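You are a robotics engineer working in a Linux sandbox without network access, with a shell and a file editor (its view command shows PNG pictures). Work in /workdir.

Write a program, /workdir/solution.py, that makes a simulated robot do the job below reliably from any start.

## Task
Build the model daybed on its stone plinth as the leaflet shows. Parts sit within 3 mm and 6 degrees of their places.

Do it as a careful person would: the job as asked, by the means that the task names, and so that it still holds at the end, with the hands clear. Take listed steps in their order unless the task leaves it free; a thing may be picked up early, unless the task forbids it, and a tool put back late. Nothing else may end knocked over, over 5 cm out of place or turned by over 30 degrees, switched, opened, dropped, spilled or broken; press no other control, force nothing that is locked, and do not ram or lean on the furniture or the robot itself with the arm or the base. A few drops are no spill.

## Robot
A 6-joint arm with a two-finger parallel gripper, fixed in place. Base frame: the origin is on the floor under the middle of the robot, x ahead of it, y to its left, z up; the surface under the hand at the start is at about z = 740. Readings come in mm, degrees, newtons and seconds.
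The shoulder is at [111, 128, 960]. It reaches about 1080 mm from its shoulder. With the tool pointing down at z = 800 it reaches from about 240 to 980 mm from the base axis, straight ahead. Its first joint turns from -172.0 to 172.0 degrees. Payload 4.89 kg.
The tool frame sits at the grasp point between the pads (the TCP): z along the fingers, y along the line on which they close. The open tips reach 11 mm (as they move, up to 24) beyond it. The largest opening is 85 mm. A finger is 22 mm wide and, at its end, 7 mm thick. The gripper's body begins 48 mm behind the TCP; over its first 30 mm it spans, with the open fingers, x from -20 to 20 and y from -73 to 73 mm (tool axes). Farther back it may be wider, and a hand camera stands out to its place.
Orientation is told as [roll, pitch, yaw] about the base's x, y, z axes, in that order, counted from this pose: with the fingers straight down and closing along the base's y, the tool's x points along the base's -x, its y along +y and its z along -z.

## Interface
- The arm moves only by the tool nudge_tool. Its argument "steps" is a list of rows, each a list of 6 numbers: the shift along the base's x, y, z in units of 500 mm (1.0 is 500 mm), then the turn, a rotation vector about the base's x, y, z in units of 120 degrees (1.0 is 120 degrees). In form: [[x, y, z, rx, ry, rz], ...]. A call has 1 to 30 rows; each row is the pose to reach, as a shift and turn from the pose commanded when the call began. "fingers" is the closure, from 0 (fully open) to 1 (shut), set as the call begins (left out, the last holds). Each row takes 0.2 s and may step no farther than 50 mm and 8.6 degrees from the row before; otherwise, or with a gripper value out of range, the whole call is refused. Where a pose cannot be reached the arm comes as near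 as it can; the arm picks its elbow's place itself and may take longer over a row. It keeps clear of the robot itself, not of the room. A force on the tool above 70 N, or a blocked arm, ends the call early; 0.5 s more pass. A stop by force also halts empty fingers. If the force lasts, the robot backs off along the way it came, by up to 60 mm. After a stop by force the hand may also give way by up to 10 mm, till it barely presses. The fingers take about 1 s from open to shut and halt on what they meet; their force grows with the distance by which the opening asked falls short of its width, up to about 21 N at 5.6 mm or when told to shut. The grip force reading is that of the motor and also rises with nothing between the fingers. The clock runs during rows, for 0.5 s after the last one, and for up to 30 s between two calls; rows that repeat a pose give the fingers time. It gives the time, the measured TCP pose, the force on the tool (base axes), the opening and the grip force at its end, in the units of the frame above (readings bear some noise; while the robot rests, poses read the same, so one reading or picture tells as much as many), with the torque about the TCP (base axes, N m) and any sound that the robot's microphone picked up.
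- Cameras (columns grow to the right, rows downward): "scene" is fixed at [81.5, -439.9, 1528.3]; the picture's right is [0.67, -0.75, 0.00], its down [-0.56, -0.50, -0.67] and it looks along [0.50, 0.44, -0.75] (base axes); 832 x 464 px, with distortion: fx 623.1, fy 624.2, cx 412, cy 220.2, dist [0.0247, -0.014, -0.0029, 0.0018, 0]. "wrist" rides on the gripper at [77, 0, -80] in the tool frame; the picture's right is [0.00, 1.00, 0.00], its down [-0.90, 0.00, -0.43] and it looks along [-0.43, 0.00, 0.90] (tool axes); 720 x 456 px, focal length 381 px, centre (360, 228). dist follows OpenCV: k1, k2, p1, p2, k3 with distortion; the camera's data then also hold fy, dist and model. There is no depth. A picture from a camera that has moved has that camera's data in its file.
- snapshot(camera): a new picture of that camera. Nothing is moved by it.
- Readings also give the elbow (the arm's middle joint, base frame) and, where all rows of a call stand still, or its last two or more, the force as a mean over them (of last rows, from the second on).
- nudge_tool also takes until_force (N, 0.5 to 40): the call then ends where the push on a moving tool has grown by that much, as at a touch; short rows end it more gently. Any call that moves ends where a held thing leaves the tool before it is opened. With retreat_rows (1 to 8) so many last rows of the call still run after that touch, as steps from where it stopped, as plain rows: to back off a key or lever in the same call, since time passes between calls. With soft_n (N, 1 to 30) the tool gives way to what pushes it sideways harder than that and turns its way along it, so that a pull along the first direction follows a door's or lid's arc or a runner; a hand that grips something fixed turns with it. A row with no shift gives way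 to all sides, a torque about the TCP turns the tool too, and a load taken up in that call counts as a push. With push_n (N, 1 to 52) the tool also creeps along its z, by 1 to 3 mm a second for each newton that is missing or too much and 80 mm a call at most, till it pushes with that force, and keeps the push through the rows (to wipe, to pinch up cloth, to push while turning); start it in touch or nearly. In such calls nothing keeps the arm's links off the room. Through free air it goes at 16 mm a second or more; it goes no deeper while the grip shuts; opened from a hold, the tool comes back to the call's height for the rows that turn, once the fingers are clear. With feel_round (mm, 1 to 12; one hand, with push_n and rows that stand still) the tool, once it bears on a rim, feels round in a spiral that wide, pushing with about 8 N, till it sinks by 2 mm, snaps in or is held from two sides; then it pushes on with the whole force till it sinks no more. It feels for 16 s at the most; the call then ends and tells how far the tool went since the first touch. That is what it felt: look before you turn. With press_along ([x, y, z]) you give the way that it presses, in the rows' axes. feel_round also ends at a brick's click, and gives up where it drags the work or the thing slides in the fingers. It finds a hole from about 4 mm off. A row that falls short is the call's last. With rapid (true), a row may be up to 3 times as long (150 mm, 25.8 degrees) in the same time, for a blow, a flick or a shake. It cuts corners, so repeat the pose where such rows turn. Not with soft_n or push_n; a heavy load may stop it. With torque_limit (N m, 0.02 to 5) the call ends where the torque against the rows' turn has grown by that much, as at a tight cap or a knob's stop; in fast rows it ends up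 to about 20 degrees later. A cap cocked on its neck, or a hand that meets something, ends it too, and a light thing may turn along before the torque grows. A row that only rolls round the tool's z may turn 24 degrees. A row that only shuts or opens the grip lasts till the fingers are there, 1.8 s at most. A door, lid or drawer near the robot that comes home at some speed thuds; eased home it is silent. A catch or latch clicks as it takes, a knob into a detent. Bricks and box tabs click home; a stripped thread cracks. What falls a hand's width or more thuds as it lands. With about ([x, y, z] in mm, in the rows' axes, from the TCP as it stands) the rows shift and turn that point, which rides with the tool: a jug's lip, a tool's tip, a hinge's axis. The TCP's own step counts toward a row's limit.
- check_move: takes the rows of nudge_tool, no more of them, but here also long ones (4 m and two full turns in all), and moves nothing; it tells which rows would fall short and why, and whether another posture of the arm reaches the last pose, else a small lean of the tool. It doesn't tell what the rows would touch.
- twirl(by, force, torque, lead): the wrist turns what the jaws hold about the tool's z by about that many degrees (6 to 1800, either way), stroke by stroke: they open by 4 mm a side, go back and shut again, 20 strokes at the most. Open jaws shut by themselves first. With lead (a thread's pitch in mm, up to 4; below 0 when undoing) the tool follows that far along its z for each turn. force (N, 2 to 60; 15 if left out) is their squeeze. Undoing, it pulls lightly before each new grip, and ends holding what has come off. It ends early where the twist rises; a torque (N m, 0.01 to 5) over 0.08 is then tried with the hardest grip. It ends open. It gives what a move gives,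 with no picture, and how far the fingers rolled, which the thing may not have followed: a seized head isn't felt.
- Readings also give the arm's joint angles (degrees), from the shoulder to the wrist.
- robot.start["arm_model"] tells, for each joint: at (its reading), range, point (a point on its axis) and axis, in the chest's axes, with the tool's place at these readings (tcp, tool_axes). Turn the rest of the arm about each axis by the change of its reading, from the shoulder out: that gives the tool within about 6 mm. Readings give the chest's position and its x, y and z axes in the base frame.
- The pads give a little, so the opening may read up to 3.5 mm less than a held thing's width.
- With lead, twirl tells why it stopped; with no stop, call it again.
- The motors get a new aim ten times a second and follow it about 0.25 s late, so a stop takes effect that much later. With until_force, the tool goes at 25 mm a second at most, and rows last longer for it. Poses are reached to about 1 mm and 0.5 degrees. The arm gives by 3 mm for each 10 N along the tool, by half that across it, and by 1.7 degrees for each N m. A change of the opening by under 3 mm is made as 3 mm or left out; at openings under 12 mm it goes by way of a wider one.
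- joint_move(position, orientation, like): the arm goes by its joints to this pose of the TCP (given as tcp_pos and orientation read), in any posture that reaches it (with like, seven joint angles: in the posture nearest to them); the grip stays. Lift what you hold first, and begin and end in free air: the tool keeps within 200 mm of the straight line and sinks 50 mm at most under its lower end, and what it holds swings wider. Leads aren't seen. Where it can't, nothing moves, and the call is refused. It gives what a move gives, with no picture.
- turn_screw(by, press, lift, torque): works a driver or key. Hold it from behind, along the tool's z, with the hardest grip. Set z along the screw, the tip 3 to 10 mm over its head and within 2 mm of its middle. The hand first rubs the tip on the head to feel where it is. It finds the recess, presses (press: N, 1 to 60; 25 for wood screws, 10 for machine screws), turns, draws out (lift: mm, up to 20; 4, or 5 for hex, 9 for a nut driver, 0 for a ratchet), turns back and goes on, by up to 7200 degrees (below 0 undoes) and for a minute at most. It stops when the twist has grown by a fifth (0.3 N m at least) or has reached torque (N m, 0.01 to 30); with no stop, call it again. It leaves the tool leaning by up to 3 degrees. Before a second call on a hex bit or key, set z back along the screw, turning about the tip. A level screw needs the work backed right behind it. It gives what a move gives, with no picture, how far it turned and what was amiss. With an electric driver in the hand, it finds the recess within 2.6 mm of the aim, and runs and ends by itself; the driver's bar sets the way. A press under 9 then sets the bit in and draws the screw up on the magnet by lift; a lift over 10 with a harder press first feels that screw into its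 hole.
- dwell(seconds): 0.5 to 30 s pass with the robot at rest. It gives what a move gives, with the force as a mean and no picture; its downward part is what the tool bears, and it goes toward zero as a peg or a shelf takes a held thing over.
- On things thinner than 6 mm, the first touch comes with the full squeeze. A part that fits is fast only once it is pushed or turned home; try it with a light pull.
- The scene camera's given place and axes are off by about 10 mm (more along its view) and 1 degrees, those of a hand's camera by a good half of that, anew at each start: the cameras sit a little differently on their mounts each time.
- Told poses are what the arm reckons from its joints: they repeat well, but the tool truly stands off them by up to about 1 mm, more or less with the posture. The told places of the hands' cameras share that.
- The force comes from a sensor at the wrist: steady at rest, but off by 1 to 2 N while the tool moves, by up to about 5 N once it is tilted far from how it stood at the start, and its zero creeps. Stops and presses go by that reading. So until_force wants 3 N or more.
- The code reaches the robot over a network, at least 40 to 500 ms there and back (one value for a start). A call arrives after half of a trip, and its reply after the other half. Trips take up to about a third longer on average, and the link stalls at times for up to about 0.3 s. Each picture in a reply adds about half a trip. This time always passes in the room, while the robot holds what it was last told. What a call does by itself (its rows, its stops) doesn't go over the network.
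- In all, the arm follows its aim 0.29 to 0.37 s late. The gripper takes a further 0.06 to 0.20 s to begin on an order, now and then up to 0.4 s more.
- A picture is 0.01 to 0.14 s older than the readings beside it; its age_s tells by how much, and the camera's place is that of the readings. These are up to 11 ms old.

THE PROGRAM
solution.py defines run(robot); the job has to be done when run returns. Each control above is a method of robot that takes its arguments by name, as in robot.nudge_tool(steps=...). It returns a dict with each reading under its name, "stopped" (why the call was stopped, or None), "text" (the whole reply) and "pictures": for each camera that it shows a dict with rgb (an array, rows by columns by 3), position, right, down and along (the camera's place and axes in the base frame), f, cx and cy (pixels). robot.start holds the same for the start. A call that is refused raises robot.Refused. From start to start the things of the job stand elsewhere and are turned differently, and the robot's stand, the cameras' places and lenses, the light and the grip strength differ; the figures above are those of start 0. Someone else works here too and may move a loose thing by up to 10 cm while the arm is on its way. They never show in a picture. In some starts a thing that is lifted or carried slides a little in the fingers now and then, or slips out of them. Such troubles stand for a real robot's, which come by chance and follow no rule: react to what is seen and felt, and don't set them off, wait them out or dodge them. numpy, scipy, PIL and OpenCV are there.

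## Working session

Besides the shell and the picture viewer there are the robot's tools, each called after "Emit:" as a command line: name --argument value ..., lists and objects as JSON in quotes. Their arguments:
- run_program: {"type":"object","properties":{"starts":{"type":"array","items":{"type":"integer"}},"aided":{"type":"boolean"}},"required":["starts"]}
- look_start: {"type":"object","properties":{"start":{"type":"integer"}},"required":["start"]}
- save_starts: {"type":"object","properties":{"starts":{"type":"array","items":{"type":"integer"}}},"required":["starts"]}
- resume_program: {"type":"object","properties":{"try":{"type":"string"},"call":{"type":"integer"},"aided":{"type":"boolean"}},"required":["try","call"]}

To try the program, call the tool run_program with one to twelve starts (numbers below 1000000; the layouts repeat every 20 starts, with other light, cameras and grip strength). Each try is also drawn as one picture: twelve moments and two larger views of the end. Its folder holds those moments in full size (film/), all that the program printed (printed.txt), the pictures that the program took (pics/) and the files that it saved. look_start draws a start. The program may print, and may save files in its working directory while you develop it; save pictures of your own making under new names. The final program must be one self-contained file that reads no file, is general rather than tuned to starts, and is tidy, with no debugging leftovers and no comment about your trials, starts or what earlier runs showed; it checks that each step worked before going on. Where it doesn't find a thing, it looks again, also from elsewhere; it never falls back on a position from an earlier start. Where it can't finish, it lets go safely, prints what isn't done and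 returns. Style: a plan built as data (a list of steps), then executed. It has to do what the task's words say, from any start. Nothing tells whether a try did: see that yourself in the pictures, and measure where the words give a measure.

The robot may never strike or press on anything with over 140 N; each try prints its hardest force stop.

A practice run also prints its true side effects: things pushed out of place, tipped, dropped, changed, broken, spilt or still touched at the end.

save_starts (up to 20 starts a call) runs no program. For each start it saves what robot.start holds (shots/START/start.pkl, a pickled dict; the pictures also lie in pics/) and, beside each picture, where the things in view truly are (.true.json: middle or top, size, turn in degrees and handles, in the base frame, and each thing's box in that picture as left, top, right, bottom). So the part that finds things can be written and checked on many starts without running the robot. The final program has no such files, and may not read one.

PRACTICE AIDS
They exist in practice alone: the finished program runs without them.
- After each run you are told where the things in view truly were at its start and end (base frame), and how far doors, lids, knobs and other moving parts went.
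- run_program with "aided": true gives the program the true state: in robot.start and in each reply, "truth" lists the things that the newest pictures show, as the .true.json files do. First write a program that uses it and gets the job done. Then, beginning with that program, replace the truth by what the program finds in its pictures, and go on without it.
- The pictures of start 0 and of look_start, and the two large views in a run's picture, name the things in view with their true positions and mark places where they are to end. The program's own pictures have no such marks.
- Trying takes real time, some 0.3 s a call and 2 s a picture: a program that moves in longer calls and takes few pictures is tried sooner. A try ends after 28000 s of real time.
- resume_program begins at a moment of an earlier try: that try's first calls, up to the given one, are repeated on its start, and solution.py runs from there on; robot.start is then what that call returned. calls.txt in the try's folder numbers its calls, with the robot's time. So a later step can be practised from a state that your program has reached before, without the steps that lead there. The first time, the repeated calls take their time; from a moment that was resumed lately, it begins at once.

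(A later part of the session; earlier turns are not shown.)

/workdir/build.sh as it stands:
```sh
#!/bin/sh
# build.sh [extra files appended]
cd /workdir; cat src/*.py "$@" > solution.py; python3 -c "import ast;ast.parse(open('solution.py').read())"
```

```bash
cd /workdir && cat src/i_plan.py src/j_eyes.py
```

```text
# ---------------------------------------------------------------- the plan

@dataclass(eq=False)
class Step:
    """One part to put in. Its place is in the plinth's frame, with y toward the daybed's back.

    It slides in over its last `depth` mm. Where the fingers can't follow it all the way, it is let
    go from one of the heights in `drops` and then pressed home. A `firm` part has no play. It counts
    as in if it comes to bear less than `slack` above its place. A pad is `tucked` in end first, and
    may then be slid `aside` along y till it meets the frame.
    """
    name: str
    place: tuple
    yaw: float = 0.0
    depth: float = 0.0
    drops: tuple = (0.0,)
    firm: bool = False
    slack: float = 4.5
    tucked: bool = False
    aside: float = 0.0

    @property
    def kind(self):
        return KINDS[self.name]

    @property
    def seat(self):
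        return pose(self.place, turn(Z, self.yaw))


# The aprons are set outward on their pins, so that they clear one another's shoulders.
PLAN = [
    *(Step('leg', (x, y, 6), depth=10, firm=True) for x, y in PINS),
    *(Step('short apron', (x, 0, 34), yaw=90, depth=21, firm=True) for x in both(PIN_X + 0.4)),
    *(Step('long apron', (0, y, 34), depth=17, firm=True, slack=2.5) for y in both(PIN_Y + 0.6)),
    Step('seat frame', (0, 0, 56), depth=11, firm=True, slack=2.5),
    Step('yellow pad', (0, -19.3, 64), depth=4, slack=1.5, tucked=True, aside=-2.0),
    Step('red pad', (0, 18.6, 64), depth=12, drops=(5.8,), slack=1.5, tucked=True),
    *(Step('bolster', (x, 0, 76), yaw=90, slack=9) for x in both(86)),
    Step('low table', (0, 0, 76), yaw=90, slack=9),
    *(Step('cushion', (x, 0, 76), slack=9) for x in both(50)),
    Step('backrest', (0, 47, 58), depth=10, firm=True, slack=6),
    *(Step('armrest', (x, -5, 58), yaw=90, depth=10, drops=(0, 5.5), firm=True, slack=3) for x in both(106)),
]

# Looks at the plinth that calibrate the camera: turn from its bearing, elevation, distance.
CALIBRATION = [(-100, 65, 270), (-60, 85, 250), (0, 50, 290), (20, 88, 240), (90, 60, 270), (120, 85, 250)]
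# Sets of close looks at a point, used in turn: turn from its bearing, elevation.
CLOSE_LOOKS = [((-70, 76), (0, 86), (70, 76), (0, 58)), ((-100, 70), (-35, 60), (35, 86), (95, 66)),
               ((-60, 62), (-20, 86), (40, 60), (110, 76))]
# Places on the bench to look at in a survey, with the elevation to look from.
SURVEY = ([(x, -370, 85) for x in range(-330, 331, 165)] + [(x, -220, 85) for x in range(330, -331, -165)]
          + [(-330, 60, 75)] + [(x, -70, 85) for x in range(-330, 331, 165)] + [(330, 60, 75)])


# ---------------------------------------------------------------- doing the job

TRIES = 16
UNSEEN = Solid([box((-300, 1300), (-1200, 900), (TABLE, TABLE + 70), colour=PLAIN)]), np.eye(4)


class Moved(Trouble):
    """Something near a point, perhaps a built part that is now suspect, is not where it was believed to be."""

    def __init__(self, text, point, suspect=None):
        super().__init__(text)
        self.point, self.suspect = point, suspect


class Eyes:
    """Takes the hand to where it can see, and keeps the room up to date."""

    def __init__(self, arm):
        self.arm, self.room, self.surveys = arm, Room(None), 0
        self.directions, self.hunches = itertools.cycle(CLOSE_LOOKS), []
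        self.room.clutter = [UNSEEN]

    def travel(self, goal, opening=None, load=None):
        """Goes over to a pose. The load is a held thing and its pose in the tool frame."""
        if not self.try_travel(goal, opening, load):
            raise Trouble('there is no clear way')

    def try_travel(self, goal, opening, load=None):
        arm, room = self.arm, self.room
        body = [hand_skin(round(gap), 6.0) for gap in (arm.gap, arm.gap if opening is None else opening)]
        if load:
            body.append(carry(load[1], load[0].kind.solid.skin(6.0)))
        chart, body = room.chart(*(load or ())[:1]), np.vstack(body).astype(np.float32)
        hub = 520 * heading(bearing((goal if room.plinth is None else room.plinth)[:3, 3]))
        path = route(arm, chart, goal, body, hub)
        if path is None:
            return False
        if not arm.follow(path + [goal], opening):
            log('  !travel', step_between(goal, arm.pose), arm.force, arm.reply['text'][:300])  #DBG
            raise Trouble('the arm was stopped on its way')
        arm.aim = arm.pose
        return True

    def look_at(self, point, distance, azimuth, elevation):
        """A view of a point, from about that direction; None if the hand can't get there."""
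        arm, chart = self.arm, self.room.chart()
        outward = bearing(point)
        for farther, lower, swing in itertools.product((0, 50, 110), (0, 8, 16, 26), (0, 0.5, 1)):
            T = aimed(point, distance + farther, azimuth + swing * wrapped(outward - azimuth), elevation - lower)
            if (arm.kin.reaches(T[None], chart)[0] and chart.headroom([T], hand_skin(85, 6.0), 16)[0] > 16
                    and self.try_travel(T, 85)):
                return arm.look()
        return None

    def look_round(self, point, distance, directions):
        views = [self.look_at(point, distance, bearing(point) + turned, elevation) for turned, elevation in directions]
        return [view for view in views if view]

    def spot_plinth_from(self, lookouts):
        """The plinth's rough pose, from the first of some lookouts that shows it whole."""
        for point in lookouts:
            for distance in (450, 380, 420):
                view = self.look_at(point, distance, bearing(point), 82)
                plinth, whole = spot_plinth(view) if view else (None, False)
                if plinth is None:
                    break
                point = plinth[:3, 3]
                if whole and distance != 450:
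                    return plinth, view
        raise Trouble('the plinth is not to be seen')

    def find_plinth(self):
        """Finds the plinth where the scene camera is aimed, and calibrates the hand camera on it."""
        scene = self.arm.robot.start['pictures']['scene']
        aim = scene['position'] + scene['along'] * (TABLE - scene['position'][2]) / scene['along'][2]
        aim = aim - 80 * heading(bearing(aim))
        plinth, view = self.spot_plinth_from([turn(Z, swing) @ aim for swing in (0, -20, 10, -40)])
        top = plinth[:3, 3] + 16 * Z
        views = [view] + [self.look_at(top, distance, bearing(top) + turned, elevation)
                          for turned, elevation, distance in CALIBRATION]
        self.arm.camera.seat = np.eye(4)
        plinth, misfit = calibrate(self.arm.camera, [v for v in views if v], plinth, (20, 14, 10, 8, 4, 3, 2, 2))
        log('plinth', plinth[:3, 3], bearing(plinth[:3, 0]), 'misfit', misfit, 'seat', self.arm.camera.seat[:3, 3])  #DBG
        if misfit > 0.6:
            raise Trouble('the pictures of the plinth disagree')
        self.room.plinth = pose(plinth[:3, 3], turn(Z, bearing(plinth[:3, 0])))

    def find_bench(self):
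        """Finds the bench's holders by the rails that stand in them."""
        room, views = self.room, []
        centre = room.plinth[:3, 3]
        for swings, ahead in (((-40, 0, 30), 230), ((-75, -20, 15), 160)):
            for swing in swings:
                azimuth = bearing(centre) + swing
                views.append(self.look_at(centre + ahead * heading(azimuth), 400, azimuth, 64))
            views = [view for view in views if view]
            room.bench = locate_bench(views, centre)
            if room.bench is not None:
                break
        else:
            raise Trouble('the holders are not to be seen')
        room.holders = [(solid, room.bench) for solid in HOLDERS]
        room.clutter = [UNSEEN, (WALLS, room.bench), (OTHER_KIT, room.bench), (LEAFLET, room.bench @ pose((0, 40, 0)))]
        if room.plinth[:3, 1] @ room.bench[:3, 1] < 0:
            room.plinth = room.plinth @ pose(R=turn(Z, 180))

    def survey(self):
        """Looks over the whole bench for the loose parts, each time from other angles."""
        room = self.room
        turned, lower = ((0, 0), (35, 12), (-35, 12))[self.surveys % 3]
        self.surveys += 1
        azimuth = bearing(room.bench[:3, 1]) + turned
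        views = [self.look_at(carry(room.bench, np.array([x, y, 0])), 380, azimuth, elevation - lower)
                 for x, y, elevation in SURVEY]
        views = [view for view in views if view]
        group = [(solid, np.eye(4)) for solid in HOLDERS]
        room.bench = fit(group, room.bench, views, SLIDING, FINE)
        room.holders = [(solid, room.bench) for solid in HOLDERS]
        leaflets = find_leaflets(views, room.bench) or [c for c in room.clutter if c[0] is LEAFLET]
        room.clutter = [(WALLS, room.bench), (OTHER_KIT, room.bench), *leaflets]
        corners = carry(room.bench, BENCH)
        self.take_stock(views, Grid(corners.min(0), corners.max(0), 3.0))

    def look_again(self, point, suspect=None):
        """Looks closely round a point where things may not be as believed."""
        room = self.room
        point = np.array([*point[:2], min(around(point, 20, 4.0).relief(room.solids()).mean() + 10, TABLE + 80)])
        views = self.look_round(point, 300, next(self.directions))
        if np.linalg.norm(point - room.plinth[:3, 3]) < 170:
            self.sight_model(views)
        self.take_stock(views, around(point, 210, 3.0), suspect)

    def hunt(self, kind):
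        """Looks farther afield while a part of a kind is missing. In the end a faint trace on the model will do."""
        room, self.hunches = self.room, []
        if room.missing(kind):
            self.look_again(room.plinth[:3, 3])
        if room.missing(kind):
            self.survey()
        hunches = [hunch for hunch in self.hunches if hunch[0].kind is kind]
        if room.missing(kind) and hunches:
            room.things.append(max(hunches, key=rating)[0])

    def check(self, thing, views, tolerance):
        """Corrects by some views what is believed of a thing. It takes good grounds to count a built one as loose."""
        room, kind = self.room, thing.kind
        solids = near_by(*thing.placed, room.solids(thing))
        T, score = pin_down(kind, kind.flips(thing.pose), views, solids, thorough=not thing.built)
        log('  check', kind.name, thing.middle, step_between(thing.pose, T) * (1, 1, 1, 57, 57, 57), score)  #DBG
        if thing.built:
            seat = kind.nearest(room.seat_of(thing.built), thing.pose)
            seated = likeness(alone(kind.solid), seat, best_views(kind.solid, seat, views), solids)
            log('    seated', seated, step_between(seat, T) * (1, 1, 1, 57, 57, 57))  #DBG
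            if room.in_place(thing.built, T, tolerance) and score > FAINT:
                thing.pose = T if score > SURE else thing.pose
                return
            if seated > max(score - 0.12, FAINT):
                return
            thing.built = None
        thing.pose = room.settled(kind, T)
        if score < room.least_likeness(thing):
            room.things.remove(thing)

    def take_stock(self, views, grid, suspect=None):
        """Checks the movable things in a patch against views, the built ones last, and looks for missing ones."""
        room = self.room
        points = grid.points(*np.indices(grid.shape))
        built = [thing for thing in room.things if thing.built and (thing is suspect or not thing.built.depth)]
        for things in (room.loose(), built):
            count = len(room.things)
            for thing in things:
                inside = ((thing.middle > points[0, 0]) & (thing.middle < points[-1, -1]))[:2].all()
                if inside and len(best_views(*thing.placed, views)) >= 3:
                    self.check(thing, views, 2.0 if thing is suspect else 3.2)
            if things is not built or len(room.things) < count:
                self.find_missing(views, grid)
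        log('  missing', [kind.name for kind in KINDS.values() if room.missing(kind)])  #DBG

    def find_missing(self, views, grid):
        """Searches a patch of the table by colour, and then the model by edges."""
        room = self.room
        hull = Hull(views, [thing.placed for thing in room.things] + [(OTHER_KIT, room.bench)])
        allowed = grid.relief(room.clutter) < TABLE + 5
        for kind in filter(room.missing, KINDS.values()):
            for T, score in search(kind, room.missing(kind), hull, grid, allowed, room.solids()):
                room.things.append(Thing(kind, room.settled(kind, T)))
                hull.explain(kind.solid, T)
                log('  found', kind.name, room.things[-1].middle, round(bearing(T[:3, 0])), 'tilt', round(slope(T[:3, 2])), score)  #DBG
        views = best_views(PLINTH, room.plinth, views, 4)
        for kind in filter(room.missing, KINDS.values()) if len(views) > 2 else ():
            known = [(PLINTH, room.plinth)] + [thing.placed for thing in room.things if room.on_plinth(thing)]
            T, score = comb(kind, views, known, room.plinth)
            log('  combed', kind.name, carry(T, kind.solid.middle), round(bearing(T[:3, 0])), 'tilt', round(slope(T[:3, 2])), score)  #DBG
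            if score > TRACED:
                room.things.append(Thing(kind, T))
            elif score > HINTED:
                self.hunches.append((Thing(kind, T), score))

    def sight_model(self, views, held=None, reaches=()):
        """Brings the plinth, with all that is built on it, to where the views show it."""
        room = self.room
        firm = [thing for thing in room.things if thing.built and thing.built.firm]
        group = alone(PLINTH) + [(thing.kind.solid, inverse(room.plinth) @ thing.pose) for thing in firm]
        others = near_by(PLINTH, room.plinth, [t.placed for t in room.things if t not in firm and t is not held], 70)
        others += [held.placed] if held else []
        T, score = refit(group, [fit(group, room.plinth, views, SLIDING, reaches, others)], views, SLIDING, others)
        log('    model', step_between(room.plinth, T)[:3], apart(room.plinth, T)[1], score)  #DBG
        if score < 0.3:
            return False
        room.move_model(T)
        return True

    def find_model(self):
        """Finds the plinth anew, after it was moved."""
        room = self.room
        centre = room.plinth[:3, 3]
        views = self.look_round(centre, 380, ((-40, 80), (40, 80)))
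        if not self.sight_model(views):
            plinth, _ = self.spot_plinth_from([centre, turn(Z, -15) @ centre])
            room.move_model(min((plinth, plinth @ pose(R=turn(Z, 180))), key=lambda T: apart(T, room.plinth)[1]))
            views = self.look_round(plinth[:3, 3], 300, ((-40, 80), (40, 80)))
            if not self.sight_model(views, reaches=(20, 14, 10)):
                raise Trouble('the plinth is not to be seen')
```

```bash
cd /workdir && cat src/k_hands.py src/l_job.py
```

```text
class Hands:
    """Takes things, puts them in and pushes them, checking each act."""

    def __init__(self, eyes):
        self.eyes, self.arm, self.room = eyes, eyes.arm, eyes.room
        self.move, self.hold, self.source, self.clearness = None, None, None, 0.0

    def rise(self, height, opening=None, way=Z):
        arm = self.arm
        start = shifted(arm.aim, min(height, 14) * way)
        return arm.follow(straight(arm.aim, start, 7) + straight(start, shifted(arm.aim, height * way), 30), opening)

    def trim(self, wanted):
        """Takes out what the joints' friction left of a move, arriving from above."""
        arm = self.arm
        aim = stepped(arm.aim, step_between(arm.pose, wanted))
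        arm.follow(straight(arm.aim, shifted(aim, 3 * Z)) + [aim, aim])

    def lower(self, target, free, force=5.0):
        """Goes down to a pose, feeling its way for the last bit. Returns how far short it ends."""
        arm, way = self.arm, way_out(target)
        above = shifted(target, min(free, (arm.pose - target)[:3, 3] @ way) * way)
        if apart(arm.pose, above)[0] > 1 and not arm.line(above, 25, rest=1):
            raise Moved('the hand was stopped on its way down', target[:3, 3])
        if np.linalg.norm(np.cross((above - arm.pose)[:3, 3], way)) > 0.9:
            self.trim(above)
        return self.press(target, force)

    def press(self, target, force):
        """Goes on down as far as a pose, or till it bears. Returns how far short that is, with the arm's give."""
        arm, way = self.arm, way_out(target)
        before = arm.force
        arm.line(shifted(arm.aim, (target - arm.pose)[:3, 3] @ way * way), 3.0, until_force=force)
        return (arm.pose - target)[:3, 3] @ way + GIVE * max((arm.force - before) @ way - 1.5, 0)

    def confirm(self, thing):
        """Checks from above that a thing is where it was believed to be, and refines its pose."""
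        room, kind, views = self.room, thing.kind, [self.arm.look()]
        others = near_by(*thing.placed, room.solids(thing))
        T, score = refit(alone(kind.solid), [thing.pose] if kind.rail else kind.flips(thing.pose), views, SLIDING, others)
        distance, angle = apart(T, thing.pose)
        log('    confirm', step_between(thing.pose, T)[:3], angle, score)  #DBG
        if score < room.least_likeness(thing):
            raise Moved(f'the {kind.name} is not where it was', thing.middle)
        thing.pose = T
        if distance > 3 or angle > 5:
            raise Trouble(f'the {kind.name} lies a little differently')

    def take(self, move):
        arm, thing, grip = self.arm, move.thing, move.grip
        way = way_out(thing.pose @ grip.tool)
        self.eyes.travel(shifted(thing.pose @ grip.tool, HOVER * way), move.take_gap)
        self.confirm(thing)
        target = thing.pose @ grip.tool
        tips = (carry(target, hand_skin(move.take_gap)) @ way).min()
        short = self.lower(target, (carry(thing.pose, thing.kind.solid.corners) @ way).max() - tips + 5)
        if short > 3:
            self.rise(HOVER, way=way)
            raise Moved(f'the fingers met something over the {thing.kind.name}', thing.middle)
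        if arm.reply['stopped']:
            arm.line(shifted(arm.aim, 1.5 * way))
        arm.follow([arm.aim] * 2, 0)
        error = step_between(np.eye(4), inverse(arm.pose) @ target)
        log('    took', 'short', short, 'error', error[:3], 'gap', arm.gap, 'force', arm.force)  #DBG
        self.move, self.source, thing.built = move, arm.pose, None
        self.hold = stepped(np.eye(4), error * (1, 0, 1, 0, 1, 0)) @ inverse(grip.tool)
        self.check_hold()
        self.rise(HOVER)
        self.check_hold()
        self.clearness = 0.6
        self.clearness = self.sight_held(arm.look(), 0.0)

    def check_hold(self):
        arm, move = self.arm, self.move
        if not move.grip.holds(arm.gap):
            thing, self.move = move.thing, None
            thing.pose = arm.pose @ self.hold
            point = thing.middle
            log('  !lost', thing.kind.name, point, 'goal', move.goal[:3, 3], 'gap', arm.gap)  #DBG
            if np.linalg.norm((thing.pose - move.goal)[:2, 3]) < 15:
                thing.pose = move.goal
            else:
                self.room.things.remove(thing)
            if apart(arm.pose, self.source)[0] < 5:
                arm.follow([arm.aim] * 2, move.take_gap)
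            self.rise(HOVER, move.take_gap, way_out(arm.pose))
            raise Moved(f'the {thing.kind.name} is not in the fingers', point)

    def sight_held(self, view, doubt=0.06):
        """Measures how the held thing sits between the pads.

        It may sink and tip there at any time. As the background can mislead, a change has to fit the
        better the greater it is, and any other shift is only believed if it fits better by the `doubt`.
        """
        thing, grip, kind = self.move.thing, self.move.grip, self.move.thing.kind
        thing.pose = view.tool @ self.hold
        if kind.soft or grip.edgy:
            return 0.0
        closing, doubt = view.tool[:3, 1], doubt + kind.doubt
        level = unit(np.cross(closing, -Z))
        tips = pose(carry(view.tool, tip_reach(grip.width) * Z), np.array([level, closing, np.cross(level, closing)]).T)
        group = [(kind.solid, inverse(tips) @ thing.pose)]
        others = near_by(BODY, view.tool, self.room.solids(thing), 60)
        axes = np.kron(np.eye(2), tips[:3, :3])
        sinking, shifting = (axes @ stiffness(*spread) @ axes.T for spread in (
            ((0.03, 0.03, 2), (0.02, 3, 0.02)), ((1.5, 0.5, 1.5), (0.4, 3, 0.4))))
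        before = likeness(group, tips, [view], others)
        T, score = refit(group, [tips], [view], sinking, others)
        if score < self.clearness - 0.15:
            starts = [tips @ pose(sunk * Z, turn(Y, tipped)) for sunk in (0, 3, 7) for tipped in (0, -6, 6, -15, 15)]
            T, score = refit(group, starts, [view], sinking, others)
        other, other_score = refit(group, [T], [view], shifting, others)
        if other_score > score + doubt:
            T, score = other, other_score
        log('    held', step_between(np.eye(4), inverse(tips) @ T) * (1, 1, 1, 57, 57, 57), before, score, other_score)  #DBG
        distance, angle = apart(tips, T)
        if kind.rail and grip.width < 10:
            T = pose(tips[:3, 3], T[:3, :3]) if angle > 3 else tips
        if score > max(before + doubt / 4 + 0.015 * max(distance + angle - 2, 0), LIKELY):
            self.hold = inverse(view.tool) @ T @ group[0][1]
        thing.pose = view.tool @ self.hold
        return max(score, before)

    def carry_to(self, goal):
        """Brings the held thing to a pose."""
        try:
            self.eyes.travel(goal @ inverse(self.hold), load=(self.move.thing, self.hold))
        finally:
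            self.check_hold()

    def let_go(self, opening, height=HOVER):
        arm, thing = self.arm, self.move.thing
        thing.pose, self.move = arm.pose @ self.hold, None
        arm.follow([arm.aim] * 2, opening)
        self.rise(height, way=way_out(arm.pose))

    def set_down(self, goal, opening):
        """Stands the held thing on what is under this pose."""
        way = way_out(goal @ inverse(self.hold))
        self.carry_to(shifted(goal, HOVER * way))
        self.sight_held(self.arm.look())
        short = self.lower(shifted(goal @ inverse(self.hold), -2 * way), 20, force=4.0) - 2
        log('    set down', short, self.arm.force)  #DBG
        self.let_go(opening)

    def line_up(self, seat, height, tolerance):
        """Brings the held thing to a height over its seat, by what the camera shows of both."""
        arm, thing = self.arm, self.move.thing
        corners = thing.kind.solid.corners
        for _ in range(4):
            view = arm.look()
            thing.pose = view.tool @ self.hold
            if not thing.kind.rail:
                self.sight_held(view)
            if not self.eyes.sight_model([view], thing):
                raise Moved('the plinth is not where it was', None)
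            wanted = shifted(self.room.plinth @ seat, height * Z)
            miss = (carry(wanted, corners) - carry(arm.pose @ self.hold, corners))[corners[:, 2] < 18]
            log('    miss', np.abs(miss).max(0))  #DBG
            if np.linalg.norm(miss[:, :2], axis=1).max() < tolerance:
                break
            if apart(wanted @ inverse(self.hold), self.move.goal @ self.move.grip.tool)[1] > 20:
                raise Trouble(f'the {thing.kind.name} has turned too far in the fingers')
            self.trim(wanted @ inverse(self.hold))
            self.check_hold()

    def approach(self, step, seat):
        """Brings the held thing over its seat. A rail is first looked at beside the model, against the table."""
        room, thing = self.room, self.move.thing
        goal = room.plinth @ seat
        clear = -room.close_up(goal[:3, 3], thing).headroom([goal], thing.kind.solid.skin(3.0), 6)[0]
        high = max(clear + 14, step.depth + 14, 24)
        if thing.kind.rail:
            self.carry_to(shifted(goal, high * Z + 35 * np.sign(seat[:3, 3] @ seat[:3, 1]) * goal[:3, 1]))
            self.sight_held(self.arm.look())
        self.carry_to(shifted(goal, high * Z))
        self.line_up(seat, high, 2.0)

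    def try_seat(self, step, seat, beyond, nudge):
        """One go at lowering the held thing to a pose, or a little beyond it. Returns how far short it ends."""
        arm, room = self.arm, self.room
        low = max(step.depth + 4 + 3 * step.kind.rail - (seat[2, 3] - step.place[2]), 4)
        above = shifted(room.plinth @ seat, low * Z) @ inverse(self.hold)
        arm.line(above, 4.0, rest=1, until_force=6)
        self.check_hold()
        if arm.pose[2, 3] > above[2, 3] + 2:
            log('    in: blocked', arm.pose[2, 3] - above[2, 3])  #DBG
            return low + arm.pose[2, 3] - above[2, 3]
        self.line_up(seat, low, 0.6 if step.depth else 1.0)
        if nudge.any():
            arm.line(shifted(arm.aim, nudge))
        short = self.press(shifted(room.plinth @ seat @ inverse(self.hold), -beyond * Z), 9.0 if step.firm else 4.0) - beyond
        log('    in', 'short', short, 'force', arm.force, 'at', step_between(room.plinth @ seat, arm.pose @ self.hold) * (1, 1, 1, 57, 57, 57))  #DBG
        self.check_hold()
        return short

    def enter(self, step, seat, beyond):
        """Lowers the held thing to a pose in the plinth's frame, feeling for the way in if it must."""
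        for attempt in range(6 if step.depth else 2):
            short = self.try_seat(step, seat, beyond, (attempt > 1) * heading(90 * attempt))
            if short < step.slack:
                return short
            self.rise(max(step.depth + 8 - self.move.drop - short, 8))
            if not step.kind.rail:
                self.sight_held(self.arm.look())
            elif attempt % 2:
                self.approach(step, shifted(seat, -self.move.drop * Z))
        raise Moved(f'the {step.name} does not go in', self.move.goal[:3, 3])

    def slide(self, way):
        """Moves the held thing along till it meets something."""
        self.arm.line(shifted(self.arm.aim, way), 0.8, until_force=3.5)
        log('    slid', (inverse(self.room.plinth) @ self.arm.pose @ self.hold)[:3, 3], self.arm.force, bool(self.arm.reply['stopped']))  #DBG
        self.check_hold()

    def tuck_in(self, step, seat):
        """Dips the held pad's far end into the frame and up against it, so that the other end clears the rim.

        Returns that other end, in the pad's frame.
        """
        arm, half = self.arm, step.kind.solid.high[0]
        held_at = inverse(self.hold)[0, 3]
        lead = -np.copysign(1, held_at)
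        end = pose(lead * half * X)
        tipped = end @ pose(R=turn(Y, lead * np.degrees(4.8 / (half + abs(held_at))))) @ inverse(end)
        self.enter(step, shifted(seat @ pose((-2.5 * lead, 0, 1)) @ tipped, -step.aside * Y), 0.0)
        self.slide(4.5 * lead * (self.room.plinth @ seat)[:3, 0])
        if step.aside:
            arm.line(arm.aim @ self.hold @ inverse(tipped) @ inverse(self.hold), 2.0, rest=1, until_force=5)
            self.slide(1.6 * step.aside * self.room.plinth[:3, 1])
        return -lead * (half - 14) * X

    def put_in(self, step):
        """Lowers the held thing into its seat and lets go."""
        room, move = self.room, self.move
        thing, seat = move.thing, inverse(room.plinth) @ move.goal
        self.approach(step, seat)
        spot = np.zeros(3) if step.kind.rail else carry(inverse(self.hold), tip_reach(12) * Z)
        if step.tucked:
            spot = self.tuck_in(step, seat)
        elif self.enter(step, shifted(seat, move.drop * Z), 0.0 if move.drop else 3.0) < 1.5 and not step.kind.rail:
            spot = None
        unsure = spot is not None and step.depth
        self.let_go(move.leave_gap, 25 if unsure else HOVER)
        thing.pose, thing.built = room.plinth @ seat, step
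        if unsure and self.press_home(thing, carry(thing.pose, spot)) > 3:
            raise Moved(f'the {step.name} stands proud', thing.middle, thing)

    def press_home(self, thing, spot):
        """Presses on a part with the shut finger tips. Returns how much too high it stands there."""
        tool = shifted(self.arm.aim, spot - carry(self.arm.aim, tip_reach(12) * Z))
        top = around(spot, 6, 1.0).relief([thing.placed]).max()
        tool = shifted(tool, (top - carry(tool, hand_skin(0))[:, 2].min()) * Z)
        self.arm.line(shifted(tool, 20 * Z), rest=5, opening=0)
        short = self.lower(shifted(tool, -3 * Z), 12, force=7.0) - 3
        log('    pressed', short, self.arm.force)  #DBG
        self.rise(HOVER)
        return short

    def shove(self, thing, start, end, there):
        arm = self.arm
        offset = inverse(thing.pose) @ start
        self.eyes.travel(shifted(start, HOVER * Z), 70)
        way = (end - start)[:3, 3]
        if self.lower(thing.pose @ offset, 22, force=4.0) < 2.5:
            arm.line(shifted(arm.aim, way), 5.0, until_force=10)
            arm.line(shifted(arm.aim, -4 * unit(way)))
            thing.pose = there
        self.rise(HOVER)
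        self.eyes.look_again(thing.middle)


class Builder:
    """Works through the plan, and deals with what goes wrong."""

    def __init__(self, robot):
        self.arm = Arm(robot)
        self.eyes = Eyes(self.arm)
        self.hands, self.room = Hands(self.eyes), self.eyes.room

    def persist(self, act, *arguments):
        """Repeats an act till it says that it is done."""
        trouble = None
        for _ in range(TRIES):
            try:
                if trouble:
                    self.recover(trouble)
                trouble = None
                if act(*arguments) is not False:
                    return
            except (Trouble, self.arm.robot.Refused, ValueError, LookupError) as caught:
                print('Trying again:', caught)
                if not isinstance(caught, Trouble): log('  !CRASH', __import__('traceback').format_exc())  #DBG
                trouble = caught
        raise Trouble(trouble or 'a part cannot be brought into a good position')

    def recover(self, trouble):
        self.put_back()
        if isinstance(trouble, Moved):
            if trouble.point is None:
                self.eyes.find_model()
            else:
                self.eyes.look_again(trouble.point, trouble.suspect)

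    def put_back(self):
        hands = self.hands
        if hands.move:
            hands.rise(30)
            hands.set_down(hands.source @ hands.hold, hands.move.take_gap)

    def mount(self, step):
        """One go at a step. False if it only made ready for the next go."""
        room, kin = self.room, self.arm.kin
        if not room.open_steps([step]):
            return True
        self.eyes.hunt(step.kind)
        goals, move = step.kind.twins(room.seat_of(step)), None
        inside = [thing for thing in room.loose() if near_by(step.kind.solid, goals[0], [thing.placed], 1)]
        for thing in inside:
            if thing.kind is step.kind and room.in_place(step, thing.pose):
                thing.built = step
                return True
        if len(inside) > sum(thing.kind is step.kind for thing in inside[:1]) and self.park(self.parkings(inside)):
            return False
        things = room.loose(step.kind)
        things = [thing for thing in things if thing in inside] or list(filter(room.on_plinth, things)) or things
        if not things:
            raise Trouble(f'no {step.name} is to be seen')
        if not step.depth and room.in_place(step, things[0].pose, 6):
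            goals = [shifted(goal, (goal - things[0].pose)[:3, 3] * (0.5, 0.5, 0)) for goal in goals]
        for thing in things:
            move = plan_move(kin, room, thing, goals, step.drops, limit=move.cost if move else np.inf) or move
        log('STEP', step.name, step.place, move and describe(move))  #DBG
        if (move is None or move.cost > 1.5 + 0.4 * move.drop) and self.shove_clear(step, things, goals, move):
            return False
        if move is None:
            if not self.park(self.remedies(step, things, goals)):
                raise Moved(f'there is no way to take the {step.name}', things[0].middle)
            return False
        self.hands.take(move)
        self.hands.put_in(step)
        self.inspect(move.thing)
        return bool(move.thing.built)

    def shove_clear(self, step, things, goals, move):
        """Pushes a part into the clear, if it can then be taken much better."""
        room, kin = self.room, self.arm.kin
        for thing in [move.thing] if move else things:
            shove = plan_shove(kin, room, thing)
            if shove and plan_move(kin, room, Thing(thing.kind, shove[2]), goals, step.drops, [thing],
                                   move.cost - 1 if move else np.inf):
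                log('  shove')  #DBG
                self.hands.shove(thing, *shove)
                return True
        return False

    def parkings(self, things):
        """Moves that put one of some things aside, the better first."""
        for planner in (plan_parking, plan_rescue):
            moves = [planner(self.arm.kin, self.room, thing) for thing in things]
            yield from sorted(filter(None, moves), key=lambda move: move.cost)

    def remedies(self, step, things, goals):
        """Moves that might help a step on: one of its own parts laid better, or another put out of the way."""
        room, kin, later = self.room, self.arm.kin, PLAN[PLAN.index(step) + 1:]
        places = [thing.placed for thing in things] + [(step.kind.solid, goals[0])]
        others = [other for other in room.things if other not in things and other.built in (None, *later)
                  and near_by(*other.placed, places, 70)]
        ideal = [Thing(step.kind, resting(step.kind.solid, turn(Z, yaw), spot))
                 for spot in room.free_spots(things[0], 1) for yaw in (0, 120)]
        if any(plan_move(kin, room, thing, goals, step.drops, things) for thing in ideal):
            yield from self.parkings(things)
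        yield from self.parkings([other for other in others
                                  if any(plan_move(kin, room, thing, goals, step.drops, [other]) for thing in things)])
        yield from self.parkings([other for other in others if any(
            plan_parking(kin, room, thing, [other]) and not plan_parking(kin, room, thing) for thing in things)])
        for other in sorted(others, key=lambda other: -later.index(other.built) if other.built else -len(later)):
            yield from self.parkings([other])

    def park(self, moves):
        """Does the first of some moves that put a thing aside. False if there is none."""
        move = next(moves, None)
        if move:
            log('  park', move.thing.kind.name, describe(move))  #DBG
            self.hands.take(move)
            self.hands.set_down(shifted(move.goal, move.drop * Z), move.leave_gap)
            self.eyes.look_again(move.thing.middle)
        return bool(move)

    def inspect(self, thing):
        """Checks that a part that was let go lies in its place; in doubt it is looked at from all sides."""
        room, group, views = self.room, alone(thing.kind.solid), [self.arm.look()]
        self.eyes.sight_model(views)
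        others = near_by(*thing.placed, room.solids(thing))
        T, score = refit(group, [thing.pose], views, SEATED, others)
        log('    inspect', step_between(thing.pose, T) * (1, 1, 1, 57, 57, 57), likeness(group, thing.pose, views, others), score)  #DBG
        if score < (FAINT if thing.kind.rail else LIKELY) or not room.in_place(thing.built, T):
            self.eyes.look_again(thing.middle, thing)
        elif score > SURE:
            thing.pose = T

    def advance(self):
        """Does the first step that is open; with none left, looks the model over. True if all is well."""
        steps = self.room.open_steps(PLAN)
        if steps:
            self.persist(self.mount, steps[0])
            return False
        self.persist(self.eyes.look_again, self.room.plinth[:3, 3])
        return not self.room.open_steps(PLAN)

    def build(self):
        try:
            for act in (self.eyes.find_plinth, self.eyes.find_bench, self.eyes.survey):
                self.persist(act)
            if not any(self.advance() for _ in range(len(PLAN) + TRIES)):
                raise Trouble('parts keep leaving their places')
        except Trouble as trouble:
            print(f'Giving up: {trouble}. Not put in:', ', '.join(step.name for step in self.room.open_steps(PLAN)))
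            self.put_back()
        self.hands.rise(HOVER)


def run(robot):
    Builder(robot).build()
```

```bash
cd /workdir && ./build.sh w/dbg.py && cat w/dbg.py w/lg.sh && ls runs | tail -20
```

```text
import pickle, time  #DBG
np.set_printoptions(precision=2, suppress=True, linewidth=200)
_LOG = open('log.txt', 'w')
_T = [0.0, 0]
def _fmt(a):
    if isinstance(a, (float, np.floating)): return '%.2f' % a
    if isinstance(a, tuple): return '(' + ' '.join(map(_fmt, a)) + ')'
    return str(a)
def log(*a):
    _LOG.write('%6.1f #%03d ' % tuple(_T) + ' '.join(map(_fmt, a)) + '\n'); _LOG.flush()
def describe(m):
    a, b = m.thing.pose @ m.grip.tool, m.goal @ m.grip.tool
    tip = m.grip.tool[:3, 3] + tip_reach(m.grip.width) * m.grip.tool[:3, 2]
    return f"from {m.thing.middle.round()} cost {m.cost:.1f} w{m.grip.width:.0f} tip{tip.round().astype(int).tolist()} tilt {slope(-a[:3,2]):.0f}/{slope(-b[:3,2]):.0f} gaps {m.take_gap}/{m.leave_gap} drop {m.drop}"
_read, _look, _print = Arm.read, Arm.look, print
_STATE = open('state.pkl', 'wb')
_B = []
def _r(self, reply):
    _T[0] = reply['t']; _read(self, reply)
    if reply.get('stopped') and 'grown' not in reply['stopped'] and 'touch' not in reply['stopped']: log('  !stopped', reply['stopped'][:150])
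    if reply.get('sound') : log('  !sound', reply['sound'])
def _l(self):
    v = _look(self); _T[1] += 1
    b = _B[0]; room = b.room
    pickle.dump(dict(n=_T[1], t=_T[0], told=v.told, gap=v.gap, seat=self.camera.seat, tint=self.camera.tint, pose=self.pose, plinth=room.plinth, bench=room.bench,
                     things=[(t.kind.name, t.pose, PLAN.index(t.built) if t.built else None) for t in room.things],
                     held=b.hands.move and (b.hands.move.thing.kind.name, b.hands.hold, b.hands.move.grip.width, b.hands.move.goal)), _STATE); _STATE.flush()
    return v
Arm.read, Arm.look = _r, _l
def print(*a):
    log('PRINT', *a); _print(*a)
def run(robot):
    _B.append(Builder(robot)); _B[0].build(); log('END cpu', time.process_time())
_TRUTH = []
_ainit = Arm.__init__
def _ai(self, robot):
    class Spy:
        def __getattr__(s, name): return getattr(robot, name)
        def snapshot(s, **k):
            r = robot.snapshot(**k); t = r.get('truth')
            if t: _TRUTH.append(t['things'] if isinstance(t, dict) else t)
            return r
    _ainit(self, Spy())
Arm.__init__ = _ai
_stock = Eyes.take_stock
def _ts(self, views, grid, suspect=None):
    t0 = time.process_time(); _stock(self, views, grid, suspect)
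    if time.process_time() - t0 > 15: log('  slow stock', time.process_time() - t0)
    seen = {tuple(t['centre']): t for L in _TRUTH[-len(views):] for t in L if 'centre' in t and 'plinth' not in t['name']}
    for c, t in seen.items():
        mine = [th for th in self.room.things if th.kind.name.split()[-1] in t['name'] and (th.kind.name.split()[0] in t['name'] or 'table' in t['name'])]
        th = min(mine, key=lambda th: np.linalg.norm(th.middle - c), default=None)
        if th is None or np.linalg.norm(th.middle - c) > 3 or abs(slope(th.pose[:3, 2]) - t['tilt']) > 8:
            log('  TRUTH', t['name'], np.array(c), t['yaw'], 'tilt', t['tilt'], 'mine', th and (th.middle.round(), round(slope(th.pose[:3, 2]))))
Eyes.take_stock = _ts
#!/bin/sh
# lg.sh run from to pattern
awk -v a=${2:-0} -v b=${3:-99999} '$1>=a && $1<=b' runs/$1/log.txt | grep -v 'changed by as much' | grep -E "${4:-.}" | sed 's/  */ /g; s/\[ /[/g; s/^ //' | cut -c1-${5:-140}
015_start24
015_start26
015_start27
015_start28
016_start27
017_start0
018_start0
019_start0
019_start16
020_start10
020_start21
020_start22
020_start23
021_start12
021_start5
022_start5
023_start1
023_start13
023_start5
023_start9
```

Emit:
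run_program --starts '[2,6,8,11]'

```text
start 2: the program ran to its end; ended at 728 s after 466 calls; force stops 0; side effects: none; picture: runs/024_start2/film.png
truly, at the start (base frame, mm): stone plinth middle [578.0, 191.0, 748.0], turned -89.0 degrees; model leg middle [402.0, 143.0, 770.0], turned -11.0 degrees; model leg middle [447.0, 77.0, 770.0], turned -30.0 degrees; model leg middle [726.0, -188.0, 770.0], turned 161.0 degrees; model leg middle [323.0, 113.0, 770.0], turned -164.0 degrees; short apron middle [765.0, -42.0, 761.0], turned -90.0 degrees; long apron middle [700.0, 183.0, 756.0], turned -90.0 degrees; short apron middle [855.0, -92.0, 751.0], turned -88.0 degrees; long apron middle [771.0, 182.0, 753.0], turned -94.0 degrees; seat frame middle [527.0, 408.0, 746.0], turned 3.0 degrees; yellow model pad middle [643.0, 517.0, 746.0], turned -7.0 degrees; red model pad middle [567.0, 585.0, 746.0], turned 2.0 degrees; model backrest middle [805.0, 183.0, 764.0], turned -90.0 degrees; model armrest middle [555.0, -66.0, 760.0], turned 0.0 degrees; model armrest middle [555.0, -112.0, 760.0], turned 0.0 degrees; model bolster middle [666.0, -97.0, 747.0], turned -82.0 degrees
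truly, at the end (base frame, mm): stone plinth middle [578.0, 191.0, 748.0], turned -89.0 degrees; model leg middle [535.0, 86.0, 776.0], turned -178.0 degrees; model leg middle [530.0, 294.0, 776.0], turned 1.0 degrees; model leg middle [625.0, 88.0, 776.0], turned -88.0 degrees; short apron middle [580.0, 87.0, 785.0], turned -178.0 degrees; seat frame middle [578.0, 191.0, 802.0], turned -89.0 degrees; yellow model pad middle [558.0, 191.0, 810.0], turned 91.0 degrees; red model pad middle [596.0, 191.0, 810.0], turned -89.0 degrees; model backrest middle [625.0, 192.0, 820.0], turned -89.0 degrees; model armrest middle [575.0, 85.0, 816.0], turned 3.0 degrees; model armrest middle [570.0, 297.0, 816.0], turned 1.0 degrees; model bolster middle [580.0, 105.0, 823.0], turned -89.0 degrees; model cushion middle [576.0, 241.0, 823.0], turned 2.0 degrees; model bolster middle [576.0, 277.0, 823.0], turned 91.0 degrees; model cushion middle [580.0, 141.0, 823.0], turned 91.0 degrees; model table middle [578.0, 191.0, 828.0], turned -89.0 degrees
Trying again: the long apron is not in the fingers

start 6: the program ran to its end; ended at 1050 s after 555 calls; force stops 0; side effects: none; picture: runs/024_start6/film.png
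truly, at the start (base frame, mm): stone plinth middle [675.0, 146.0, 748.0], turned -92.0 degrees; model leg middle [757.0, -147.0, 770.0], turned 30.0 degrees; model leg middle [818.0, -177.0, 770.0], turned 78.0 degrees; model leg middle [572.0, -53.0, 770.0], turned -87.0 degrees; model leg middle [716.0, 2.0, 755.0], turned 100.0 degrees; short apron middle [865.0, -92.0, 761.0], turned -90.0 degrees; long apron middle [800.0, 133.0, 756.0], turned -90.0 degrees; short apron middle [952.0, -97.0, 753.0], turned -9.0 degrees; long apron middle [523.0, 76.0, 751.0], turned -61.0 degrees; seat frame middle [724.0, 357.0, 746.0], turned 0.0 degrees; yellow model pad middle [819.0, 462.0, 746.0], turned -3.0 degrees; red model pad middle [645.0, 541.0, 746.0], turned 0.0 degrees; model backrest middle [905.0, 133.0, 764.0], turned -90.0 degrees; model armrest middle [655.0, -116.0, 760.0], turned 0.0 degrees; model armrest middle [655.0, -162.0, 760.0], turned 0.0 degrees; model bolster middle [508.0, -166.0, 747.0], turned -149.0 degrees
truly, at the end (base frame, mm): stone plinth middle [675.0, 146.0, 748.0], turned -92.0 degrees; model leg middle [717.0, 41.0, 776.0], turned 89.0 degrees; model leg middle [628.0, 43.0, 776.0], turned -91.0 degrees; model leg middle [633.0, 252.0, 776.0], turned 88.0 degrees; short apron middle [673.0, 42.0, 785.0], turned 179.0 degrees; long apron middle [720.0, 146.0, 785.0], turned -91.0 degrees; seat frame middle [675.0, 146.0, 802.0], turned -91.0 degrees; yellow model pad middle [656.0, 147.0, 810.0], turned 89.0 degrees; red model pad middle [693.0, 146.0, 810.0], turned -91.0 degrees; model backrest middle [722.0, 145.0, 820.0], turned -91.0 degrees; model armrest middle [673.0, 252.0, 816.0], turned -1.0 degrees; model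 armrest middle [667.0, 41.0, 816.0], turned -1.0 degrees; model bolster middle [677.0, 232.0, 823.0], turned -91.0 degrees; model cushion middle [675.0, 95.0, 823.0], turned 179.0 degrees; model bolster middle [673.0, 60.0, 823.0], turned -92.0 degrees; model cushion middle [676.0, 197.0, 823.0], turned 89.0 degrees
Trying again: the armrest is not in the fingers

start 8: the program ran to its end; ended at 971 s after 532 calls; force stops 0; side effects: none; picture: runs/024_start8/film.png
truly, at the start (base frame, mm): stone plinth middle [525.0, 137.0, 748.0], turned 130.0 degrees; model leg middle [543.0, -120.0, 770.0], turned 119.0 degrees; model leg middle [583.0, -208.0, 770.0], turned 55.0 degrees; model leg middle [703.0, -90.0, 770.0], turned -96.0 degrees; short apron middle [758.0, 10.0, 751.0], turned -7.0 degrees; long apron middle [800.0, 133.0, 756.0], turned -90.0 degrees; short apron middle [878.0, -81.0, 757.0], turned 129.0 degrees; long apron middle [850.0, 133.0, 756.0], turned -90.0 degrees; seat frame middle [767.0, 368.0, 746.0], turned 1.0 degrees; yellow model pad middle [697.0, 475.0, 746.0], turned -2.0 degrees; red model pad middle [697.0, 538.0, 746.0], turned -4.0 degrees; model backrest middle [905.0, 133.0, 764.0], turned -90.0 degrees; model armrest middle [655.0, -116.0, 760.0], turned 0.0 degrees; model armrest middle [655.0, -162.0, 760.0], turned 0.0 degrees; model bolster middle [783.0, -121.0, 747.0], turned -63.0 degrees; model cushion middle [927.0, -241.0, 747.0], turned -136.0 degrees
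truly, at the end (base frame, mm): stone plinth middle [525.0, 137.0, 748.0], turned 130.0 degrees; model leg middle [424.0, 188.0, 776.0], turned 40.0 degrees; model leg middle [557.0, 28.0, 776.0], turned 130.0 degrees; short apron middle [592.0, 56.0, 785.0], turned -140.0 degrees; long apron middle [491.0, 107.0, 785.0], turned -50.0 degrees; seat frame middle [525.0, 137.0, 802.0], turned -50.0 degrees; yellow model pad middle [510.0, 124.0, 810.0], turned -50.0 degrees; red model pad middle [539.0, 149.0, 810.0], turned -50.0 degrees; model backrest middle [561.0, 167.0, 820.0], turned -50.0 degrees; model armrest middle [589.0, 52.0, 816.0], turned 40.0 degrees; model armrest middle [453.0, 215.0, 816.0], turned 40.0 degrees; model bolster middle [470.0, 203.0, 823.0], turned -50.0 degrees; model cushion middle [557.0, 99.0, 823.0], turned -140.0 degrees; model bolster middle [579.0, 71.0, 823.0], turned 130.0 degrees; model cushion middle [494.0, 174.0, 823.0], turned -50.0 degrees; model table middle [524.0, 136.0, 828.0], turned -50.0 degrees

start 11: the program ran to its end; ended at 939 s after 483 calls; force stops 0; side effects: none; picture: runs/024_start11/film.png
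truly, at the start (base frame, mm): stone plinth middle [663.0, 35.0, 748.0], turned 17.0 degrees; model leg middle [864.0, -127.0, 770.0], turned -71.0 degrees; model leg middle [812.0, -228.0, 770.0], turned -146.0 degrees; model leg middle [994.0, -231.0, 770.0], turned -110.0 degrees; model leg middle [541.0, -136.0, 770.0], turned -103.0 degrees; short apron middle [872.0, -299.0, 751.0], turned -149.0 degrees; long apron middle [850.0, 33.0, 756.0], turned -90.0 degrees; short apron middle [1069.0, -281.0, 751.0], turned 7.0 degrees; long apron middle [900.0, 33.0, 756.0], turned -90.0 degrees; seat frame middle [751.0, 256.0, 746.0], turned -6.0 degrees; yellow model pad middle [721.0, 366.0, 746.0], turned 0.0 degrees; red model pad middle [668.0, 427.0, 746.0], turned -1.0 degrees; model backrest middle [955.0, 33.0, 764.0], turned -90.0 degrees; model armrest middle [705.0, -216.0, 760.0], turned 0.0 degrees; model armrest middle [705.0, -262.0, 760.0], turned 0.0 degrees; model bolster middle [597.0, -193.0, 747.0], turned 3.0 degrees
truly, at the end (base frame, mm): stone plinth middle [663.0, 35.0, 748.0], turned 17.0 degrees; model leg middle [551.0, 49.0, 776.0], turned 17.0 degrees; model leg middle [776.0, 22.0, 776.0], turned -73.0 degrees; model leg middle [577.0, -38.0, 776.0], turned -163.0 degrees; short apron middle [564.0, 6.0, 785.0], turned -73.0 degrees; long apron middle [677.0, -8.0, 785.0], turned 17.0 degrees; seat frame middle [663.0, 36.0, 802.0], turned -163.0 degrees; yellow model pad middle [659.0, 55.0, 810.0], turned 17.0 degrees; red model pad middle [669.0, 18.0, 810.0], turned 17.0 degrees; model backrest middle [677.0, -9.0, 820.0], turned -163.0 degrees; model armrest middle [561.0, 10.0, 816.0], turned -73.0 degrees; model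 armrest middle [763.0, 71.0, 816.0], turned -74.0 degrees; model bolster middle [746.0, 62.0, 823.0], turned -164.0 degrees; model cushion middle [617.0, 22.0, 823.0], turned 107.0 degrees; model bolster middle [581.0, 11.0, 823.0], turned 17.0 degrees; model cushion middle [712.0, 50.0, 823.0], turned 17.0 degrees
Trying again: the short apron is not in the fingers
```

View /workdir/runs/024_start11/film.png

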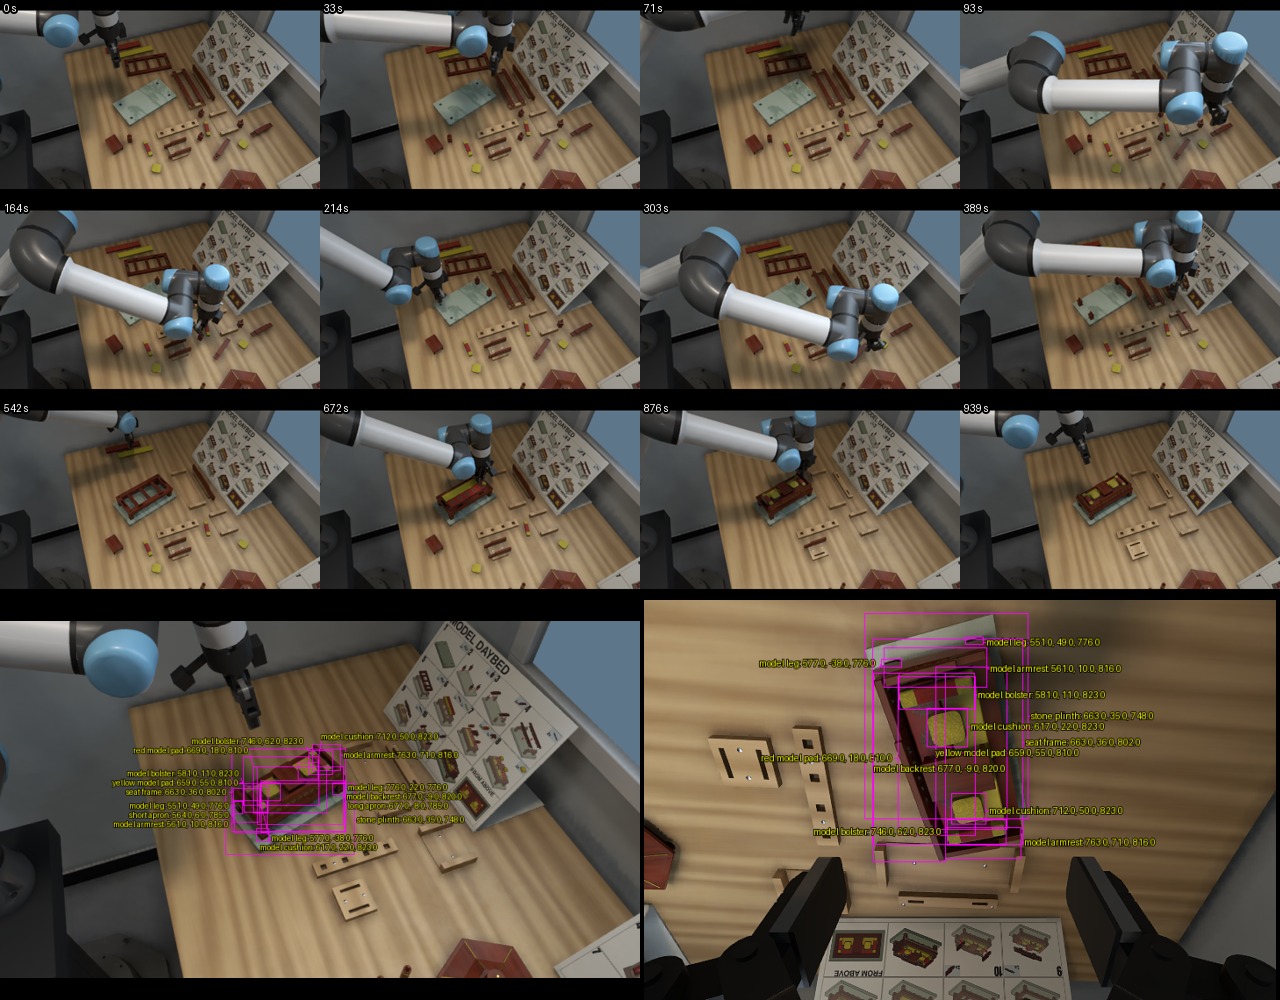

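```bash
cd /workdir; cat w/res.py; for r in 2 6 8 11; do echo == $r; w/lg.sh 024_start$r 0 9999 '!|PRINT|park|shove|slow|END' 170; done; ls runs/024_start11
```

```text
# res.py RUN n [python lines]: builds solution.py that resumes after look n
exec(open('/workdir/w/rv.py').read().split("if __name__")[0])
import base64,subprocess
R=Run(sys.argv[1]); n=int(sys.argv[2]); d=dict(R.S[n+1]); d['told']=None
calls=[l.split() for l in open(R.dir+'/calls.txt')]
call=[int(c[0]) for c in calls if c[-1]=='snapshot'][n-1]
src='\n'.join(sys.argv[3:])+'\n'+open('/workdir/w/chaos.py').read()+f'''
import base64
def run(robot):
    d=pickle.loads(base64.b64decode({base64.b64encode(pickle.dumps(d))!r}))
    b=Builder(robot); _B.append(b); room=b.room; b.arm.camera.seat=d['seat']; b.arm.camera.tint=d['tint']; b.eyes.surveys=1
    room.plinth,room.bench=d['plinth'],d['bench']; S=room.bench
    room.things=[Thing(KINDS[k],T,None if i is None else PLAN[i]) for k,T,i in d['things']]
    room.holders=[(h,S) for h in HOLDERS]; room.clutter=[(WALLS,S),(OTHER_KIT,S),(LEAFLET,S@pose((0,40,0)))]
    b.eyes.find_plinth=b.eyes.find_bench=lambda: None
    survey=b.eyes.survey
    def once(): b.eyes.survey=survey
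    b.eyes.survey=once
    if 'STOP' in globals(): del PLAN[STOP:]
    b.build(); log('END')
'''
open('/tmp/res_extra.py','w').write(src)
subprocess.run(['/workdir/build.sh','w/dbg.py','/tmp/res_extra.py']); print(os.path.basename(R.dir),'call',call,'t',R.S[n]['t'])
== 2
73.5 #028 slow stock 17.35
281.4 #064 !stopped stopped in row 23: the held thing left the tool; the commanded pose is now the measured one
281.4 #064 !short 46.32 46.27 sition: [0.1, 0.1, 959.8]
281.4 #064 !travel [42.57 18.22 38.27 0. -0.01 -0.81] [0.6 0.7 0.1] t: 281.4
281.4 #064 !lost long apron [604.33 195.64 855.35] goal [532.24 189.18 773.94] gap 0.00
283.1 #064 PRINT Trying again: the long apron is not in the fingers
418.6 #094 shove
728.3 #158 END cpu 102.52
== 6
89.1 #028 slow stock 19.38
293.9 #060 park short apron from [952. -97. 752.] cost 0.8 w18 tip[0, 0, 15] tilt 7/10 gaps 36/30 drop 0
348.1 #067 park short apron from [432. 443. 751.] cost 7.1 w70 tip[0, 4, 10] tilt 30/60 gaps 85/82 drop 0
389.1 #074 park short apron from [433. 441. 749.] cost 3.8 w70 tip[0, -4, 30] tilt 10/30 gaps 85/82 drop 0
611.8 #111 shove
873.7 #156 !stopped stopped in row 17: the held thing left the tool; the commanded pose is now the measured one
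873.7 #156 !short 40.21 0.70 t position: [0.3, -0.0, 960.0]
873.7 #156 !travel [-0. 0.74 40.2 -0.01 0. -0. ] [0.5 0.6 -1.4] t: 873.7
873.7 #156 !lost armrest [672.76 287.46 898.66] goal [672.11 252.16 797.46] gap 0.00
875.4 #156 PRINT Trying again: the armrest is not in the fingers
930.5 #166 park armrest from [622. 310. 744.] cost 2.7 w17 tip[-33, 2, 18] tilt 0/30 gaps 35/29 drop 0
1049.7 #188 END cpu 129.78
== 8
92.4 #028 slow stock 21.18
278.8 #058 park short apron from [758. 9. 751.] cost 11.4 w70 tip[0, -8, 6] tilt 30/60 gaps 85/82 drop 10
330.6 #065 park short apron from [442. -72. 749.] cost 4.3 w70 tip[0, -6, 30] tilt 0/40 gaps 85/82 drop 0
544.9 #104 shove
970.4 #185 END cpu 141.88
== 11
92.4 #028 slow stock 20.25
276.8 #056 !stopped stopped in row 5: the held thing left the tool; the commanded pose is now the measured one
276.8 #056 !short 352.02 95.84 .0, -120.0]
276.8 #056 !travel [106.51 -334.05 31.38 -0. 0. 1.67] [-0.4 -0.2 -0.2] t: 276.8
276.8 #056 !lost short apron [870.22 -269.7 851.62] goal [763.47 64.6 774.24] gap 0.00
278.8 #056 PRINT Trying again: the short apron is not in the fingers
331.0 #067 park short apron from [1070. -282. 751.] cost 5.0 w18 tip[-10, 0, 9] tilt 40/40 gaps 36/30 drop 0
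938.7 #169 END cpu 120.69
calls.txt
film
film.png
log.txt
pics
printed.txt
solution.py
state.pkl
```

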